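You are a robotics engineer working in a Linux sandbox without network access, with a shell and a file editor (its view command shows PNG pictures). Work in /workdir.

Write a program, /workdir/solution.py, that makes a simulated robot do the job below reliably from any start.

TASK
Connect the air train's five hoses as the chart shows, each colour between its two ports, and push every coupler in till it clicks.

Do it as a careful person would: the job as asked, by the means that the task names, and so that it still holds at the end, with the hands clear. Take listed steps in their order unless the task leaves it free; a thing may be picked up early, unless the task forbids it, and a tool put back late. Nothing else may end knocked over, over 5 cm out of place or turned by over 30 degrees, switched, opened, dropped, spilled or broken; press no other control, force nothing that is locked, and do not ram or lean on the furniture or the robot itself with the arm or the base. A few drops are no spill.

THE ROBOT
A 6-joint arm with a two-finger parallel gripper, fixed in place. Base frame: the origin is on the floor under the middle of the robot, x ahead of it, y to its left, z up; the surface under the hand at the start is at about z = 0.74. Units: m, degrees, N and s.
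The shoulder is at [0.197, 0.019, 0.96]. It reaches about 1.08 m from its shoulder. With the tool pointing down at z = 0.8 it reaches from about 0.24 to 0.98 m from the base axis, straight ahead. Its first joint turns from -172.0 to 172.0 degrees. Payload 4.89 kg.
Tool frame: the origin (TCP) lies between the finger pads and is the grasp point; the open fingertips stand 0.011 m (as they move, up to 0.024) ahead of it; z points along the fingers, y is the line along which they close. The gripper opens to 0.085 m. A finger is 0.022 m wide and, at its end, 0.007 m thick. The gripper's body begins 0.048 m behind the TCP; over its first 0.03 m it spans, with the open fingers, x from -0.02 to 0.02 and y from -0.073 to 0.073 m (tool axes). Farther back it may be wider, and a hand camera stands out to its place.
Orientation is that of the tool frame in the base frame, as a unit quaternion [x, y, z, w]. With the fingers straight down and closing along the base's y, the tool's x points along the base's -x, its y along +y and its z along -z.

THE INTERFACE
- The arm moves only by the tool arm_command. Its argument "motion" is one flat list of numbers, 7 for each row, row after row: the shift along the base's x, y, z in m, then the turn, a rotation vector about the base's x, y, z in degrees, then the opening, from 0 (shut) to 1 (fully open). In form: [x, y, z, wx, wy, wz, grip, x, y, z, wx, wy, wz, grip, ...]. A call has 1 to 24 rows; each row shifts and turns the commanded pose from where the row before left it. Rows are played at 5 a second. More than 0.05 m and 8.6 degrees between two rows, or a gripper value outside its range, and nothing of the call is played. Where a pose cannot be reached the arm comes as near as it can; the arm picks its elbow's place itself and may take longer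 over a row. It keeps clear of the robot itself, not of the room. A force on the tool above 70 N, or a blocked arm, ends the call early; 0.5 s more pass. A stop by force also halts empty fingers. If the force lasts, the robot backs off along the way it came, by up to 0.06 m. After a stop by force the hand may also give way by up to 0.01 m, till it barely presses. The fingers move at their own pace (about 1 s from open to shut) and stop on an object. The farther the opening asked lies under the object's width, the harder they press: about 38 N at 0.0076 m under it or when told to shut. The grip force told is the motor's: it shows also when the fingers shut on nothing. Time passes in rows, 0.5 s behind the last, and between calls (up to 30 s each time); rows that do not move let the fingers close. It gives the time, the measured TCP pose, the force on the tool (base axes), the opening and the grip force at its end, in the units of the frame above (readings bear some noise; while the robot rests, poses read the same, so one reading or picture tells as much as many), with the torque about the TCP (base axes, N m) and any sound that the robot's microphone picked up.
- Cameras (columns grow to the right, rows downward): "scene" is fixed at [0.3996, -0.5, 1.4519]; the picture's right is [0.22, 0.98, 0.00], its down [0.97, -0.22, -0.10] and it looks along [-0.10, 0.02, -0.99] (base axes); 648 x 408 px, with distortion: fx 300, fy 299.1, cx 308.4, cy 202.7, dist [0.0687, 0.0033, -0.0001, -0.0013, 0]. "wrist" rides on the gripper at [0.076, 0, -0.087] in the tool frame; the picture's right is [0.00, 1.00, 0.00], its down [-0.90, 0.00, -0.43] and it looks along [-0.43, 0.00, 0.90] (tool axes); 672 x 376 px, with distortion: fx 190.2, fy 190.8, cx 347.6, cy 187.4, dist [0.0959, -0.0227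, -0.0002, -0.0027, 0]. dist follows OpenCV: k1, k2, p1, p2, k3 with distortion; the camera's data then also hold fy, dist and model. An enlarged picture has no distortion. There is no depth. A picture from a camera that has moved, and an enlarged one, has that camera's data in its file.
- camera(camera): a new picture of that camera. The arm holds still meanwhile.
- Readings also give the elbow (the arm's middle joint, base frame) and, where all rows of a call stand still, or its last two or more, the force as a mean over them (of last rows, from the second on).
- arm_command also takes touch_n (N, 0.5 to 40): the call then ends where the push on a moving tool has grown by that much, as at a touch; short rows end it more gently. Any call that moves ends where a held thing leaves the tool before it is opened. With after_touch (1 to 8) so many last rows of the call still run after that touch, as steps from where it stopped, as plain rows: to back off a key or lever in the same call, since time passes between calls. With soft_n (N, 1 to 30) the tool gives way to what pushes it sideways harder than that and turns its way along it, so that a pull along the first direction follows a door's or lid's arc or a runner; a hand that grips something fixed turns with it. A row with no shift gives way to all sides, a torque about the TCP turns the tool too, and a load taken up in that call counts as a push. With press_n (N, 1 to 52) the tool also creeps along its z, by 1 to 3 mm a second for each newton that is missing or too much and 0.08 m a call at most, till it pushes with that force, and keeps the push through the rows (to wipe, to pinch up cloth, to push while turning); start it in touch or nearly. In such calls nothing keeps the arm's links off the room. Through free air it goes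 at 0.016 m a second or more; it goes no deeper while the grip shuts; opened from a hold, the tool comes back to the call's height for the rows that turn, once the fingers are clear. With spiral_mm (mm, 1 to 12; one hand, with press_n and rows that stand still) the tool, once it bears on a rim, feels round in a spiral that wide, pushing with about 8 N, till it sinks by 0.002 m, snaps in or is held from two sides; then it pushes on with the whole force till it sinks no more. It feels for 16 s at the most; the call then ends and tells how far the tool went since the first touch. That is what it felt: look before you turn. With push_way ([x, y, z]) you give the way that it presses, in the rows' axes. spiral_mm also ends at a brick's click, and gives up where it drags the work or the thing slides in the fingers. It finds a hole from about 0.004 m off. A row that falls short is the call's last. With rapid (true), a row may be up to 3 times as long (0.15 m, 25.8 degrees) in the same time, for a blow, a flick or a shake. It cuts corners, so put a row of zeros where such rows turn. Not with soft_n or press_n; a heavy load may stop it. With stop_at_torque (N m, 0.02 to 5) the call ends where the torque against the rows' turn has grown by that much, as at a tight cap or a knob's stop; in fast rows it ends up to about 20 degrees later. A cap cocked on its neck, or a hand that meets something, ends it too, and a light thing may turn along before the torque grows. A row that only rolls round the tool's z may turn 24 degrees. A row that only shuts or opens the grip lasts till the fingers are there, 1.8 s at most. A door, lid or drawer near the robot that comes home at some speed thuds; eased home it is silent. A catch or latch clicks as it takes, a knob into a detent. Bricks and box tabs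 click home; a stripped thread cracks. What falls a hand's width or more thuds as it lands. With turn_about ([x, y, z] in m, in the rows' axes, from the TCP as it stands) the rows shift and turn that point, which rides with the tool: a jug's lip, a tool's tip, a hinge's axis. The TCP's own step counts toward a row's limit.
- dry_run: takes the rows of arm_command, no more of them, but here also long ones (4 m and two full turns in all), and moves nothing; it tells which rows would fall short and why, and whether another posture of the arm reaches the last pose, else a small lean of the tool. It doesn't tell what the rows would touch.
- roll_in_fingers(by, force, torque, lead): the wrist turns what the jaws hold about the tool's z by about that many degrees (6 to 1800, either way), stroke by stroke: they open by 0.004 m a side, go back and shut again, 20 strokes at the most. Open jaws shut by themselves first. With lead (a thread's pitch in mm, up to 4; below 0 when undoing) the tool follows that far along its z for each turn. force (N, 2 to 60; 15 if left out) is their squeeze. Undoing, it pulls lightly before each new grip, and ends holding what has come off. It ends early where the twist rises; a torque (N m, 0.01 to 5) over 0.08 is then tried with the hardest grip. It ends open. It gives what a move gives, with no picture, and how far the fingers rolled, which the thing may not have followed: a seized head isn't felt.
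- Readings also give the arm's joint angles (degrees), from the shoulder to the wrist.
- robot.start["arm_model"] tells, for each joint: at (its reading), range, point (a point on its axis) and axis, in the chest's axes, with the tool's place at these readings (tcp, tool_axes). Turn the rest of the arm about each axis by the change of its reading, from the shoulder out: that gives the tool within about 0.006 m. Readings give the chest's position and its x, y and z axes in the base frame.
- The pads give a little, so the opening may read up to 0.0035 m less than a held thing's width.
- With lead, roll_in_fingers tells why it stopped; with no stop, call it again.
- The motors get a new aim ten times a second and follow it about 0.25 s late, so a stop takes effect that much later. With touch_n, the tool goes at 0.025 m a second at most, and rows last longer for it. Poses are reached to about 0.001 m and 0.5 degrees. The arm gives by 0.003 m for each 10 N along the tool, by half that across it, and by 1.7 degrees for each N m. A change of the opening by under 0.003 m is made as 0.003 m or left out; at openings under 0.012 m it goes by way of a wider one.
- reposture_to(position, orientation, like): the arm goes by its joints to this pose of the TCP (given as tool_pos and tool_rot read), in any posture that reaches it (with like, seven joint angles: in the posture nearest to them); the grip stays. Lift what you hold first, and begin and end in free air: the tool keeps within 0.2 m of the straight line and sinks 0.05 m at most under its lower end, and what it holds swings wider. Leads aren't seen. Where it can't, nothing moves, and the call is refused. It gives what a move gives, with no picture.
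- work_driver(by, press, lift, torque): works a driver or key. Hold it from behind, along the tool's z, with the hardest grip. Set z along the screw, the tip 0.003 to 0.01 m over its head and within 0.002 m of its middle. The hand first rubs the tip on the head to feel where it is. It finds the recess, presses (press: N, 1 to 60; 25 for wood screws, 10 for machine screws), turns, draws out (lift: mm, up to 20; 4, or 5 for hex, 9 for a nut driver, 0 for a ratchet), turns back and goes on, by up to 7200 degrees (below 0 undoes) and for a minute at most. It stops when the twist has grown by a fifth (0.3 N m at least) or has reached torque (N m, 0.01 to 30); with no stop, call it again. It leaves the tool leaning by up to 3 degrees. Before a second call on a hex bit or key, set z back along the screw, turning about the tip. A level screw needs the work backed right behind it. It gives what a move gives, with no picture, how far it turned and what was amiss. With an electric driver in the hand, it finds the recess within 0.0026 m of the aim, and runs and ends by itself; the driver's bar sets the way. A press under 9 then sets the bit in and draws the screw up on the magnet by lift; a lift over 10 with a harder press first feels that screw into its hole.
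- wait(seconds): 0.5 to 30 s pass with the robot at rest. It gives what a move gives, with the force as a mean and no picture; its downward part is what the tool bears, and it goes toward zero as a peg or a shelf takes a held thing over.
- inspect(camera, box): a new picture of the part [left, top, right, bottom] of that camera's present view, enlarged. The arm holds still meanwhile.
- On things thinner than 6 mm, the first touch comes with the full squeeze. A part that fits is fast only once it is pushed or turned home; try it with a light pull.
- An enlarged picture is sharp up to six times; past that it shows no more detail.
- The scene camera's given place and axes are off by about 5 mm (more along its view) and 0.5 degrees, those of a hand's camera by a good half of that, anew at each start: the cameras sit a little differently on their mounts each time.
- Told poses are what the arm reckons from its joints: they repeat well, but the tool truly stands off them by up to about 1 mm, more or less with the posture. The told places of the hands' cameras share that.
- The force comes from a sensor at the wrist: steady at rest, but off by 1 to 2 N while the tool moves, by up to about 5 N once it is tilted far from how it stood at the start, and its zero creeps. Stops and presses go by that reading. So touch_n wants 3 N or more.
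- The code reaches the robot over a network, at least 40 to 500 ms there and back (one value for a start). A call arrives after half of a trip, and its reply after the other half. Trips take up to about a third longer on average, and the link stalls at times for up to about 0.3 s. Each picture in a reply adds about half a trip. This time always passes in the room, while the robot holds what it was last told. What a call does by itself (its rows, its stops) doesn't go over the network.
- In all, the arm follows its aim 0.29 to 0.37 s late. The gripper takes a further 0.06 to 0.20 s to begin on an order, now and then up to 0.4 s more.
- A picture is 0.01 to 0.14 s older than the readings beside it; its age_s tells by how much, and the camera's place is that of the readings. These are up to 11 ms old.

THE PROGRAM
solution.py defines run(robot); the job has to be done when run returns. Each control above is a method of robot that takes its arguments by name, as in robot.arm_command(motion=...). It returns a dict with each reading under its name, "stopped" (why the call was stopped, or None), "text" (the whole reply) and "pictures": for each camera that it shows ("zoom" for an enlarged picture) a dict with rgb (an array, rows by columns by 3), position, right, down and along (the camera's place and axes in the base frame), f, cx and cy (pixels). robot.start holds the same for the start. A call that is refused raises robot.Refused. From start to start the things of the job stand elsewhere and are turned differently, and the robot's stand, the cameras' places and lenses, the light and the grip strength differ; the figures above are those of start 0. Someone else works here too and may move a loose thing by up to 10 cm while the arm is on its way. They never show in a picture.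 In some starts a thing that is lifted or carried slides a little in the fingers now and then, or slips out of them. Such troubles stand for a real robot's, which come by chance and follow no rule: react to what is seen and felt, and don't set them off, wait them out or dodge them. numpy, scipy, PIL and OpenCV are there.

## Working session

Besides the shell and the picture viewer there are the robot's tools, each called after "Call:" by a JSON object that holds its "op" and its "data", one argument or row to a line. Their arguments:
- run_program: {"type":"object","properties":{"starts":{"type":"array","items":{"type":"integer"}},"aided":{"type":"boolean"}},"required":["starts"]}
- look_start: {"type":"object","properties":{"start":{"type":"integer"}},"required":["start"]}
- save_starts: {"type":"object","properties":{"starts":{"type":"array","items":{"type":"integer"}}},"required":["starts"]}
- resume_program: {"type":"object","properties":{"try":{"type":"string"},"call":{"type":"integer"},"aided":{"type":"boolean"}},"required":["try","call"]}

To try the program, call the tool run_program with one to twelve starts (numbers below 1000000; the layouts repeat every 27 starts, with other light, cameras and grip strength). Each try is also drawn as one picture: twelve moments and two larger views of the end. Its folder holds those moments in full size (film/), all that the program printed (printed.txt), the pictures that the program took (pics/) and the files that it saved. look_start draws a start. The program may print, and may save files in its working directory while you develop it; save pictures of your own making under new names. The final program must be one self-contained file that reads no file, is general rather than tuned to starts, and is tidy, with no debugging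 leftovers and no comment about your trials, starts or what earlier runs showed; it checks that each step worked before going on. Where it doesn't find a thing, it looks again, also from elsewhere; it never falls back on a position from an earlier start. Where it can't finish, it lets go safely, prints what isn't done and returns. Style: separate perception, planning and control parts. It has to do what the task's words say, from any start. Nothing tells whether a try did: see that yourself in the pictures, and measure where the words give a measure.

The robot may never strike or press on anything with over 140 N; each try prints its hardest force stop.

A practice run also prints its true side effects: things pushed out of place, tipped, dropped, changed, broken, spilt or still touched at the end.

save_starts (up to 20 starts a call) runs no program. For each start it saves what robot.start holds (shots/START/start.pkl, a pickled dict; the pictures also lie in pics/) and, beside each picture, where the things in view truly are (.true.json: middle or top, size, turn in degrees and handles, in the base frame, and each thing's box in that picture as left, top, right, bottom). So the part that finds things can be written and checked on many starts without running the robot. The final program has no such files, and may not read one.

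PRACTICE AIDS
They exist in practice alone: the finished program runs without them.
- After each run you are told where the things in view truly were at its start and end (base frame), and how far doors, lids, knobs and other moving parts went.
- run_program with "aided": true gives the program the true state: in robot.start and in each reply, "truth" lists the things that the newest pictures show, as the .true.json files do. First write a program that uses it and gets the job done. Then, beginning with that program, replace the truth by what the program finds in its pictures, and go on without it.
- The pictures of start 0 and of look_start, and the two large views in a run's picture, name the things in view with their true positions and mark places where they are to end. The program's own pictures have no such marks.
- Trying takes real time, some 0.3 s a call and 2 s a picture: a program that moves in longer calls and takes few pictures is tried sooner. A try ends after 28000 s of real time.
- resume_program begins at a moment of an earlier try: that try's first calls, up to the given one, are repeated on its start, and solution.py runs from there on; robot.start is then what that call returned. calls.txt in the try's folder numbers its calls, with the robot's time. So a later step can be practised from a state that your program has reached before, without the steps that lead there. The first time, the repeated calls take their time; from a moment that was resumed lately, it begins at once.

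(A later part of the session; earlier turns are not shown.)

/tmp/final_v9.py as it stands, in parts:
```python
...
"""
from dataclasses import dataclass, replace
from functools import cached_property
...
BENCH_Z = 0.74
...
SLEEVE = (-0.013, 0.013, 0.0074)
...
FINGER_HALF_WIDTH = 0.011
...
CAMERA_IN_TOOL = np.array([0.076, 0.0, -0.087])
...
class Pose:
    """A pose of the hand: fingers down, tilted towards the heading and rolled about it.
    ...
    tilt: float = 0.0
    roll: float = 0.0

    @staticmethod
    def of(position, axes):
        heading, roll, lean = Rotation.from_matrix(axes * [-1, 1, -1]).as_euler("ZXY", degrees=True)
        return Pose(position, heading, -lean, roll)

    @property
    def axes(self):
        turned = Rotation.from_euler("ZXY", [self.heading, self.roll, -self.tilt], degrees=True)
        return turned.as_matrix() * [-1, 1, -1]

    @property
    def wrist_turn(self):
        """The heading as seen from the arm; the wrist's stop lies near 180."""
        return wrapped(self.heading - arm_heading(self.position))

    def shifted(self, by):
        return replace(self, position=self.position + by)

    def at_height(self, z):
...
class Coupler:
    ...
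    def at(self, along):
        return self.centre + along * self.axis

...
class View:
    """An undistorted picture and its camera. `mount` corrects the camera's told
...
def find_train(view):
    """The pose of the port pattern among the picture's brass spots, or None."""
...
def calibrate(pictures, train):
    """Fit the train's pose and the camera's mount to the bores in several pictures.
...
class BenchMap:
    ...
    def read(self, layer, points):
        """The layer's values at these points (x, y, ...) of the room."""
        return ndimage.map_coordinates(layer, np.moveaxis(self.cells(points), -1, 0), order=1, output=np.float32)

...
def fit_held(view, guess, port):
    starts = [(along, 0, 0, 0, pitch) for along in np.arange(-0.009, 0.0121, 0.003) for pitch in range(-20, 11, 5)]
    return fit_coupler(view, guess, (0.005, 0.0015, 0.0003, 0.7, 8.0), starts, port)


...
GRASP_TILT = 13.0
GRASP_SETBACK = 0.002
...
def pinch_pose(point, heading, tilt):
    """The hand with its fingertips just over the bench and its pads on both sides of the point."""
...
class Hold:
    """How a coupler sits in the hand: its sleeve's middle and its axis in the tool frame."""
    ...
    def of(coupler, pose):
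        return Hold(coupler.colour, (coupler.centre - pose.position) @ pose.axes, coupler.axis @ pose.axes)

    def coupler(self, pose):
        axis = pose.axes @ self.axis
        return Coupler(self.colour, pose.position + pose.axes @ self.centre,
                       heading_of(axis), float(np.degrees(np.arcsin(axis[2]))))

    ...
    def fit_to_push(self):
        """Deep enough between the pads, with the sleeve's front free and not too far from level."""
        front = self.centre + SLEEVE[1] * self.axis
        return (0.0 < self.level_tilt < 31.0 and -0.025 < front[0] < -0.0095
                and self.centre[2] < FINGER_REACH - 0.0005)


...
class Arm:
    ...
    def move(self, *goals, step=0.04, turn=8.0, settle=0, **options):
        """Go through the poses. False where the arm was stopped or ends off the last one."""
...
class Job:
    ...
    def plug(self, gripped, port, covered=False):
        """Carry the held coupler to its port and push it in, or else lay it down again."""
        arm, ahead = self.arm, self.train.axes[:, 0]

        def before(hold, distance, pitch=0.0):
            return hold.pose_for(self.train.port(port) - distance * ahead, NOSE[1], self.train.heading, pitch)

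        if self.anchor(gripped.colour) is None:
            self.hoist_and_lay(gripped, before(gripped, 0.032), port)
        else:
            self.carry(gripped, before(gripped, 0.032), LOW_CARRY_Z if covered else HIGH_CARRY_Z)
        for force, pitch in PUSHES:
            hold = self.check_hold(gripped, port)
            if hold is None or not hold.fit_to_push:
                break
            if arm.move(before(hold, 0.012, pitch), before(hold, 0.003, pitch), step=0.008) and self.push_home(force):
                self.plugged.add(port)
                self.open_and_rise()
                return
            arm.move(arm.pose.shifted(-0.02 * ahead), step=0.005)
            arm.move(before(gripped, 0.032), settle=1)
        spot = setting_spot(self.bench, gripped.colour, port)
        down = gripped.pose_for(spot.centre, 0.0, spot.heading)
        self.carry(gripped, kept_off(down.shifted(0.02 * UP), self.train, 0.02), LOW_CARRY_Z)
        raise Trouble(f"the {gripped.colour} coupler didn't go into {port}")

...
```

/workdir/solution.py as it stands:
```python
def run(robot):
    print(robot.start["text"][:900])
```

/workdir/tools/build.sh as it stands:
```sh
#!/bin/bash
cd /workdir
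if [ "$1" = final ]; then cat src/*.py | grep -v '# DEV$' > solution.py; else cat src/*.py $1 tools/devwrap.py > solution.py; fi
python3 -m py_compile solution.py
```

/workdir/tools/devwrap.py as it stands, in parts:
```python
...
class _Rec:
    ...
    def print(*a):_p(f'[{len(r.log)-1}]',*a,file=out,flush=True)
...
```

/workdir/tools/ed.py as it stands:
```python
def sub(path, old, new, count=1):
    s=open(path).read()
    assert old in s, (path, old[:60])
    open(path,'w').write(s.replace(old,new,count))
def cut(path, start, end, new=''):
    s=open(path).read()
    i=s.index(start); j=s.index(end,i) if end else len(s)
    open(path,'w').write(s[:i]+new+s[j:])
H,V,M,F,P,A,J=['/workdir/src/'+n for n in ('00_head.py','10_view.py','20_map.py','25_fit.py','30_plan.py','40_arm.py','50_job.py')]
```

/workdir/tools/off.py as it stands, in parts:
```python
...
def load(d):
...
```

Call:
{"op": "resume_program", "data": {
  "try": "runs/037_start986297",
  "call": 186
}}

```text
start 986297: the program ran to its end; ended at 483 s after 0 calls; force stops 1, the hardest at 70 N; side effects: black hose a is still touched; picture: runs/041_start986297/film.png
truly, at the start (base frame, m): red hose middle [0.629, -0.25, 0.746]; red coupler middle [0.577, -0.401, 0.747], turned -12.0 degrees; red coupler middle [0.613, -0.407, 0.747], turned -7.0 degrees; blue hose middle [0.406, -0.418, 0.744]; blue coupler middle [0.442, -0.262, 0.747], turned -21.0 degrees; blue coupler middle [0.481, -0.277, 0.747], turned 160.0 degrees; green hose middle [0.863, -0.173, 0.745]; green coupler middle [0.757, -0.289, 0.748], turned 111.0 degrees; green coupler middle [0.768, -0.3, 0.747], turned -43.0 degrees; yellow hose middle [0.466, -0.596, 0.744]; yellow coupler middle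 [0.535, -0.456, 0.747], turned -53.0 degrees; yellow coupler middle [0.573, -0.475, 0.747], turned 157.0 degrees; black hose middle [0.716, -0.224, 0.745]; black coupler middle [0.558, -0.266, 0.748], turned -21.0 degrees; black coupler middle [0.591, -0.318, 0.753], turned -170.0 degrees
truly, at the end (base frame, m): red hose middle [0.493, -0.243, 0.746]; red coupler middle [0.566, -0.38, 0.748], turned 145.0 degrees; red coupler middle [0.584, -0.372, 0.748], turned 27.0 degrees; blue hose middle [0.403, -0.417, 0.744]; blue coupler middle [0.453, -0.267, 0.748], turned -30.0 degrees; green hose middle [0.528, -0.415, 0.766]; green coupler middle [0.451, -0.643, 0.782], turned 63.0 degrees; green coupler middle [0.756, -0.338, 0.782], turned -129.0 degrees; yellow hose middle [0.423, -0.474, 0.761]; yellow coupler middle [0.62, -0.474, 0.782], turned 54.0 degrees; yellow coupler middle [0.417, -0.677, 0.782], turned -133.0 degrees; black hose middle [0.636, -0.285, 0.762]; black coupler middle [0.584, -0.505, 0.783], turned -173.0 degrees
time: 483.1
tool_pos: [0.5838, -0.504, 0.8024]
tool_rot: [0.381, 0.922, -0.028, 0.06]
contact_force: [-2.4, 1.6, 0.0]
mean force: [-8.79, 7.06, 1.15]
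moment: [-0.06, -0.17, -0.05]
finger_gap: 0.0148
finger_force: 41.0
joint angles: [-54.8, 41.3, 0.0, 88.3, 137.2, 89.1, -9.8]
elbow: [0.227, -0.226, 1.279]
joints allow a turn about the tool's z of: [180.0, -160.0]
the tool went since the first touch: [0.0064, -0.0064, 0.0025]
chest position: [-0.0002, 0.0002, 0.9601]
chest axes: [[1.0, 0.0, 0.0], [0.0, 1.0, 0.0], [0.0, 0.0, 1.0]]
stops so far: 1, the hardest at 70 N
stopped in row 1: the force on the tool passed its limit at 70 N (the readings are from after the stop); the commanded pose is now the measured one
```

Call:
{"op": "resume_program", "data": {
  "try": "runs/037_start986297",
  "call": 196
}}

```text
start 986297: the program ran to its end; ended at 508 s after 0 calls; force stops 1, the hardest at 70 N; side effects: black hose a is still touched; picture: runs/042_start986297/film.png
truly, at the start (base frame, m): red hose middle [0.629, -0.25, 0.746]; red coupler middle [0.577, -0.401, 0.747], turned -12.0 degrees; red coupler middle [0.613, -0.407, 0.747], turned -7.0 degrees; blue hose middle [0.406, -0.418, 0.744]; blue coupler middle [0.442, -0.262, 0.747], turned -21.0 degrees; blue coupler middle [0.481, -0.277, 0.747], turned 160.0 degrees; green hose middle [0.863, -0.173, 0.745]; green coupler middle [0.757, -0.289, 0.748], turned 111.0 degrees; green coupler middle [0.768, -0.3, 0.747], turned -43.0 degrees; yellow hose middle [0.466, -0.596, 0.744]; yellow coupler middle [0.535, -0.456, 0.747], turned -53.0 degrees; yellow coupler middle [0.573, -0.475, 0.747], turned 157.0 degrees; black hose middle [0.716, -0.224, 0.745]; black coupler middle [0.558, -0.266, 0.748], turned -21.0 degrees; black coupler middle [0.591, -0.318, 0.753], turned -170.0 degrees
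truly, at the end (base frame, m): red hose middle [0.493, -0.243, 0.746]; red coupler middle [0.566, -0.38, 0.748], turned 139.0 degrees; red coupler middle [0.584, -0.372, 0.748], turned 27.0 degrees; blue hose middle [0.403, -0.417, 0.744]; blue coupler middle [0.453, -0.267, 0.748], turned -30.0 degrees; green hose middle [0.528, -0.415, 0.766]; green coupler middle [0.451, -0.643, 0.782], turned 47.0 degrees; green coupler middle [0.756, -0.338, 0.782], turned -126.0 degrees; yellow hose middle [0.423, -0.473, 0.76]; yellow coupler middle [0.62, -0.474, 0.782], turned 59.0 degrees; yellow coupler middle [0.417, -0.677, 0.782], turned -135.0 degrees; black hose middle [0.636, -0.286, 0.762]; black coupler middle [0.584, -0.505, 0.783], turned -179.0 degrees
time: 508.3
tool_pos: [0.5839, -0.5042, 0.8025]
tool_rot: [0.382, 0.922, -0.025, 0.059]
contact_force: [-2.1, 2.1, 0.7]
mean force: [-8.04, 7.23, 0.71]
moment: [-0.05, -0.24, 0.0]
finger_gap: 0.0148
finger_force: 41.0
joint angles: [-54.9, 41.4, 0.0, 88.0, 136.6, 88.8, -9.8]
elbow: [0.227, -0.226, 1.279]
joints allow a turn about the tool's z of: [180.0, -160.0]
the tool went since the first touch: [0.0057, -0.0059, 0.002]
chest position: [-0.0001, 0.0002, 0.9601]
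chest axes: [[1.0, 0.0, 0.0], [0.0, 1.0, 0.0], [0.0, 0.0, 1.0]]
stops so far: 2, the hardest at 70 N
stopped in row 1: the force on the tool passed its limit at 70 N (the readings are from after the stop); the commanded pose is now the measured one
```

```bash
cd /workdir; cp /tmp/final_v9.py solution.py; ls runs/041_start986297 runs/041_start986297/film; python3 - <<'E'
import cv2,glob,numpy as np,json
d='/workdir/runs/037_start986297'
calls=[l.split() for l in open(d+'/calls.txt')]
insp=[int(c[0]) for c in calls if c[3]=='inspect']
fs=dict(zip(insp,sorted(glob.glob(d+'/pics/*zoom*.png'))))
print([fs[k] for k in (168,184,189,194,215,159)])
ims=[cv2.imread(fs[k]) for k in (168,184,194,215)]
ims=[cv2.resize(i,(640,358)) for i in ims]
f=cv2.imread('/workdir/runs/041_start986297/film.png')[600:]
cv2.imwrite('/workdir/view/b986297.png',np.vstack([np.hstack(ims[:2]),np.hstack(ims[2:]),f]))
E
```

```text
runs/041_start986297:
calls.txt
film
film.png
printed.txt
solution.py

runs/041_start986297/film:
00_0s.png
01_30s.png
02_54s.png
03_82s.png
04_108s.png
05_130s.png
06_172s.png
07_204s.png
08_267s.png
09_336s.png
10_396s.png
11_483s.png
['/workdir/runs/037_start986297/pics/205_zoom.png', '/workdir/runs/037_start986297/pics/223_zoom.png', '/workdir/runs/037_start986297/pics/228_zoom.png', '/workdir/runs/037_start986297/pics/234_zoom.png', '/workdir/runs/037_start986297/pics/256_zoom.png', '/workdir/runs/037_start986297/pics/196_zoom.png']
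```

View /workdir/view/b986297.png

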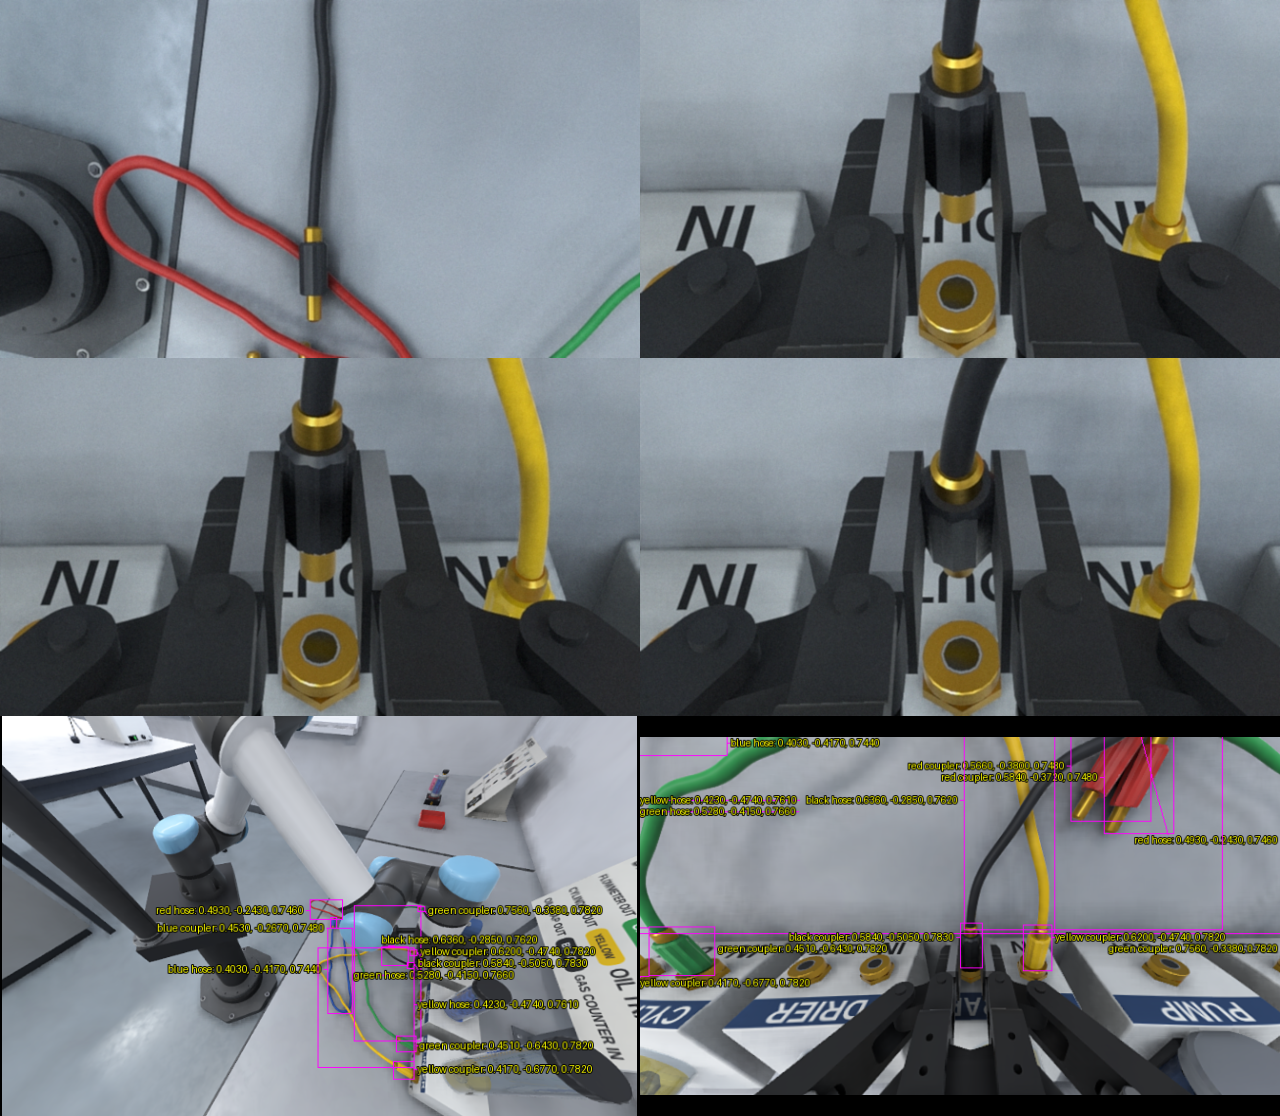

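```bash
cd /workdir; cat > tools/holds.py <<'E'
# usage: holds.py run : refit every held picture of a final-build run
import sys,glob,json
exec(open('/tmp/final_v9.py').read().replace('from dataclasses import dataclass, replace','from dataclasses import dataclass, replace'))
d=sys.argv[1]
def pic(f):
    p=json.load(open(f[:-3]+'json'));p={k:np.array(v) if isinstance(v,list) else v for k,v in p.items()};p['rgb']=cv2.imread(f)[:,:,::-1].copy();return p
calls=[l.split() for l in open(d+'/calls.txt')]
insp=[int(c[0]) for c in calls if c[3]=='inspect']
fs=dict(zip(insp,sorted(glob.glob(d+'/pics/*zoom*.png'))))
ks=list(fs)
train=find_train(View(pic(fs[ks[0]])))
train,mount=calibrate([pic(fs[k]) for k in ks[1:6]],train)
w=pic(d+'/pics/000_wrist.png');A0=np.diag([-1.,1,-1])
C=A0.T@np.column_stack([w['right'],w['down'],w['along']])
for k,col,port in [a.split(',') for a in sys.argv[2:]]:
    p=pic(fs[int(k)]);v=View(p,mount)
    ax=np.column_stack([p['right'],p['down'],p['along']])@C.T
    pose=Pose.of(p['position']-ax@CAMERA_IN_TOOL,ax)
    lv=Coupler(col,np.append(train.middle,BENCH_Z+SLEEVE[2]),train.heading)
    g=Hold.of(lv,pinch_pose(lv.at(-GRASP_SETBACK),train.heading,GRASP_TILT))
    f=fit_held(v,g.coupler(pose),(train.port(port),train.heading));h=Hold.of(f,pose)
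    print(k,'tilt',round(pose.tilt,1),'centre',(h.centre*1e3).round(1),'level',round(h.level_tilt,1),'front',((h.centre+SLEEVE[1]*h.axis)*1e3).round(1),round(f.score,2),h.fit_to_push,'nominal',(g.centre*1e3).round(1))
E
python3 tools/holds.py runs/037_start986297 "184,black,oil trap out" "189,black,oil trap out" "194,black,oil trap out" "215,black,oil trap out" "159,black,gas counter in"
python3 - <<'E'
import glob,re,numpy as np
R=[]
for f in sorted(glob.glob('/workdir/runs/0[23]*/log.txt')):
    L=open(f).read().split('\n')
    for a,b in zip(L,L[1:]):
        m=re.search(r'held \[(.*?)\] (\S+) was',a)
        if m and 'push' in b:
            c=np.array(m[1].split(),float);t=float(m[2]);R.append((c[0]-13*np.cos(np.radians(t)),c[2],t,'snap' in b,'passed' in b,f.split('/')[-2],b[:90]))
print(len(R))
for lo,hi in ((-30,-20),(-20,-16),(-16,-14),(-14,-13),(-13,-12),(-12,-11),(-11,-9)):
    r=[x for x in R if lo<=x[0]<hi];print('front',lo,hi,len(r),sum(not x[3] for x in r))
for lo,hi in ((0,4),(4,6),(6,8),(8,10),(10,14),(14,20),(20,32)):
    r=[x for x in R if lo<=x[2]<hi];print('tilt',lo,hi,len(r),sum(not x[3] for x in r))
for x in R:
    if not x[3]:print(round(x[0],1),x[1:])
E
```

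```text
184 tilt 12.6 centre [ 4.6  0.4 17.9] level 11.7 front [-8.1  0.3 20.6] 0.76 False nominal [-1.9 -0.  19.5]
189 tilt 12.7 centre [ 4.5  0.3 18. ] level 11.8 front [-8.2  0.3 20.6] 0.76 False nominal [-1.9 -0.  19.5]
194 tilt 12.6 centre [ 4.5  0.3 17.9] level 11.4 front [-8.2  0.3 20.5] 0.76 False nominal [-1.9 -0.  19.5]
215 tilt 12.8 centre [-0.8  0.3 16.2] level 27.2 front [-12.4   0.3  22.2] 0.71 True nominal [-1.9 -0.  19.5]
159 tilt 13.6 centre [-3.   0.4 19.1] level 16.7 front [-15.4   0.4  22.9] 0.72 True nominal [-1.9 -0.  19.5]
580
front -30 -20 6 1
front -20 -16 108 0
front -16 -14 297 1
front -14 -13 123 1
front -13 -12 36 0
front -12 -11 8 1
front -11 -9 2 0
tilt 0 4 0 0
tilt 4 6 2 0
tilt 6 8 12 2
tilt 8 10 15 0
tilt 10 14 377 2
tilt 14 20 155 0
tilt 20 32 19 0
-13.4 (np.float64(19.3), 13.3, False, False, '026_start27', '[103]    push [] [ 5.8 -1.6  5.3] it sank and ')
-15.3 (np.float64(20.0), 13.5, False, False, '026_start36', '[90]    push [] [3.4 0.  0.5] None')
-24.7 (np.float64(20.6), 6.2, False, False, '034_start58', '[238]    push [] [ 9.4 -0.5 -5.7] it sank and ')
-11.2 (np.float64(17.3), 7.3, False, False, '035_start439018', '[213]    push [] [ 8.5 -0.6  4.1] it sank and ')
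```

```bash
cd /workdir; python3 - <<'E'
import pickle,numpy as np,glob
from scipy.spatial.transform import Rotation as R
for d in ['runs/038_start986297']+sorted(glob.glob('runs/035_*'))[:5]:
    s=pickle.load(open(d+'/rec.pkl','rb'))[0][2];A=R.from_quat(s['tool_rot']).as_matrix();w=s['pictures']['wrist']
    print(d,((np.array(w['position'])-s['tool_pos'])@A).round(4),(np.array(w['along'])@A).round(3))
E
grep -h -B6 -A2 'push \[\]' runs/035_start439018/log.txt | cut -c1-150
python3 - <<'E'
import glob,re,numpy as np
for f in sorted(glob.glob('/workdir/runs/0[23]*/log.txt')):
    L=open(f).read().split('\n');col=''
    for a,b in zip(L,L[1:]):
        if ' end ' in a: col=a.split()[2]
        m=re.search(r'held \[(.*?)\] (\S+) was',a)
        if m and 'push' in b:
            c=np.array(m[1].split(),float);t=float(m[2]);fr=c[0]-13*np.cos(np.radians(t))
            if fr>-12.3: print(f.split('/')[-2],col,round(fr,1),a[5:],b[5:60])
E
```

```text
runs/038_start986297 [ 0.0757 -0.001  -0.0869] [-0.43   0.002  0.903]
runs/035_start203024 [ 0.0753  0.0005 -0.0869] [-0.43   0.001  0.903]
runs/035_start280250 [ 0.0762 -0.0014 -0.0866] [-0.432 -0.002  0.902]
runs/035_start439018 [ 0.0769  0.001  -0.0867] [-0.43  -0.001  0.903]
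runs/035_start443382 [ 0.0775  0.     -0.0866] [-0.429 -0.     0.904]
runs/035_start454700 [ 0.0757 -0.0002 -0.0868] [-0.431 -0.001  0.903]
[197] end blue flowmeter in [-0.244 -0.05 ] 90 0.98 rrbb
[199]    tight 0.78
[201]    short -0.4
[202]    under black yellow
[203]    aim [-0.1813 -0.0169] 0
[211]    held [ 1.7 -0.3 17.3] 7.3 was [-1.9  0.  19.1] 12.9 0.73
[213]    push [] [ 8.5 -0.6  4.1] it sank and 
[216]    held [ 1.  -0.4 17.4] 7.0 was [-1.9  0.  19.1] 12.9 0.73
[218]    push ['snap'] [16.8  0.2  5.6] it sank and 
--
[341]    push ['snap'] [14.3  0.6  3.7] it sank and 
[345]    port cylinder out -1.1 0.92
[347]    port cylinder in -0.4 0.75
[349]    port drier out -0.5 0.71
[351]    port drier in -0.7 0.73
[353]    port oil trap out 0.5 0.79
[357]    push [] [ 8.5 -0.7 -0.2] it sank and 
[361]    port oil trap out -0.3 0.77
[363]    port oil trap in -1.0 0.93
[365]    port pump out -0.4 0.74
[367]    port flowmeter out -0.2 0.74
[369]    port flowmeter in 0.2 0.72
[371]    port gas counter in 0.7 0.77
[375]    push [] [ 1.  -0.7 -0.1] None
[377]    off 3.5 0.5 [ 0.1 -0.3 -0.1] [-41.2, 50.3, 0.0, 65.0, 128.3, 88.3, 4.2]
[380]    port gas counter in -0.2 0.78
023_start12 yellow -11.0    held [ 1.7 -0.7 18.7] 11.3 was [-1.4  0.  19.7] 13.1 0.9    push ['snap'] [14.1  0.4  4.8] it sank and 
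023_start8 blue -12.3    held [ 0.4  1.9 19.2] 13.1 was [-1.9  0.  19.7] 12.6 0.68    push ['snap'] [15.2 -0.1  3.2] it sank and 
025_start34 blue -12.0     held [ 0.7  1.2 19.3] 12.5 was [-1.2  0.  19.7] 12.8 0.69     push ['snap'] [11.7  0.1  2.4] it sank and 
026_start40 red -10.9     held [ 0.7 -0.4 16.8] 26.7 was [-1.2  0.  20. ] 13.6 0.43     push ['snap'] [13.6  0.1  2.9] it sank and 
026_start40 blue -12.3     held [-0.7 -0.8 17.2] 27.3 was [-2.7  0.  20.6] 13.4 0.41     push ['snap'] [11.7  0.1  2.6] it sank and 
034_start55 black -12.0    held [ 0.9  1.7 18.5] 7.8 was [-2.1  0.  20.2] 13.3 0.76    push ['snap'] [13.9  0.6  3.1] it sank and 
034_start58 green -12.1    held [ 0.6 -1.6 18.8] 13.1 was [-1.6  0.  19.3] 13.2 0.72    push ['snap'] [12.4 -0.2  3. ] it sank and 
035_start439018 green -10.3     held [ 1.6  0.1 16.7] 23.4 was [-1.4  0.  19.4] 13.4 0.52     push ['snap'] [11.  -0.1  2.5] it sank and 
035_start439018 blue -11.2     held [ 1.7 -0.3 17.3] 7.3 was [-1.9  0.  19.1] 12.9 0.73     push [] [ 8.5 -0.6  4.1] it sank and 
035_start439018 blue -11.9     held [ 1.  -0.4 17.4] 7.0 was [-1.9  0.  19.1] 12.9 0.73     push ['snap'] [16.8  0.2  5.6] it sank and 
035_start443382 green -12.2     held [-0.  -0.6 17.8] 20.4 was [-1.7  0.  19.5] 13.4 0.55     push ['snap'] [11.3  0.   2.7] it sank and 
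035_start443382 blue -12.0     held [ 0.7 -0.8 19.1] 12.7 was [-0.8  0.  19.3] 12.8 0.7     push ['snap'] [13.8 -0.1  2.7] it sank and 
035_start443382 red -11.8     held [ 0.9 -0.7 18.8] 12.7 was [-1.4  0.  19.3] 12.9 0.68     push ['snap'] [14.8  0.4  2.5] it sank and 
035_start660568 green -12.1    held [ 0.6 -0.8 19.6] 13.0 was [-0.8  0.  19.8] 13.1 0.73    push ['snap'] [14.6  0.6  1.9] it sank and 
035_start826612 blue -11.8     held [ 0.9 -0.2 19.1] 12.6 was [-0.2  0.  19.3] 12.9 0.71     push ['snap'] [14.3 -0.1  2.5] it sank and 
```

```bash
cd /workdir; python3 - <<'E'
exec(open('tools/ed.py').read())
sub(P,"-0.025 < front[0] < -0.0095","-0.025 < front[0] < -FINGER_HALF_WIDTH")
sub(P,'''"""Deep enough between the pads, with the sleeve's front free and not too far from level."""''','''"""Deep enough between the pads, with the sleeve's front ahead of them and not too far from level."""''')
sub(A,'''    @property
    def force(self):''','''    @property
    def overloaded(self):
        return "passed its limit" in str(self.reading["stopped"])

    @property
    def force(self):''')
sub(J,'''            arm.move(arm.pose.shifted(-0.02 * ahead), step=0.005)
            arm.move(before(gripped, 0.032), settle=1)
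''','''            jammed = arm.overloaded
            arm.move(arm.pose.shifted(-0.02 * ahead), step=0.005)
            arm.move(before(gripped, 0.032), settle=1)
            if jammed:
                break
''')
E
tools/build.sh final; diff solution.py /tmp/final_v9.py; cp solution.py /tmp/final_v10.py; rm -rf /tmp/src_v10; cp -r src /tmp/src_v10; awk 'length>120' solution.py | wc -l
python3 - <<'E'
import random
random.seed(123)
print([27*random.randrange(10,37000)+l for l in [17,20,25,14,9,16,1,15,3,26,12,19]])
E
```

```text
1010c1010
<         """Deep enough between the pads, with the sleeve's front ahead of them and not too far from level."""
---
>         """Deep enough between the pads, with the sleeve's front free and not too far from level."""
1012c1012
<         return (0.0 < self.level_tilt < 31.0 and -0.025 < front[0] < -FINGER_HALF_WIDTH
---
>         return (0.0 < self.level_tilt < 31.0 and -0.025 < front[0] < -0.0095
1055,1058d1054
<     def overloaded(self):
<         return "passed its limit" in str(self.reading["stopped"])
< 
<     @property
1530d1525
<             jammed = arm.overloaded
1533,1534d1527
<             if jammed:
<                 break
0
[92924, 473924, 154546, 720860, 471915, 190852, 67771, 671127, 949053, 995300, 588072, 603307]
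```

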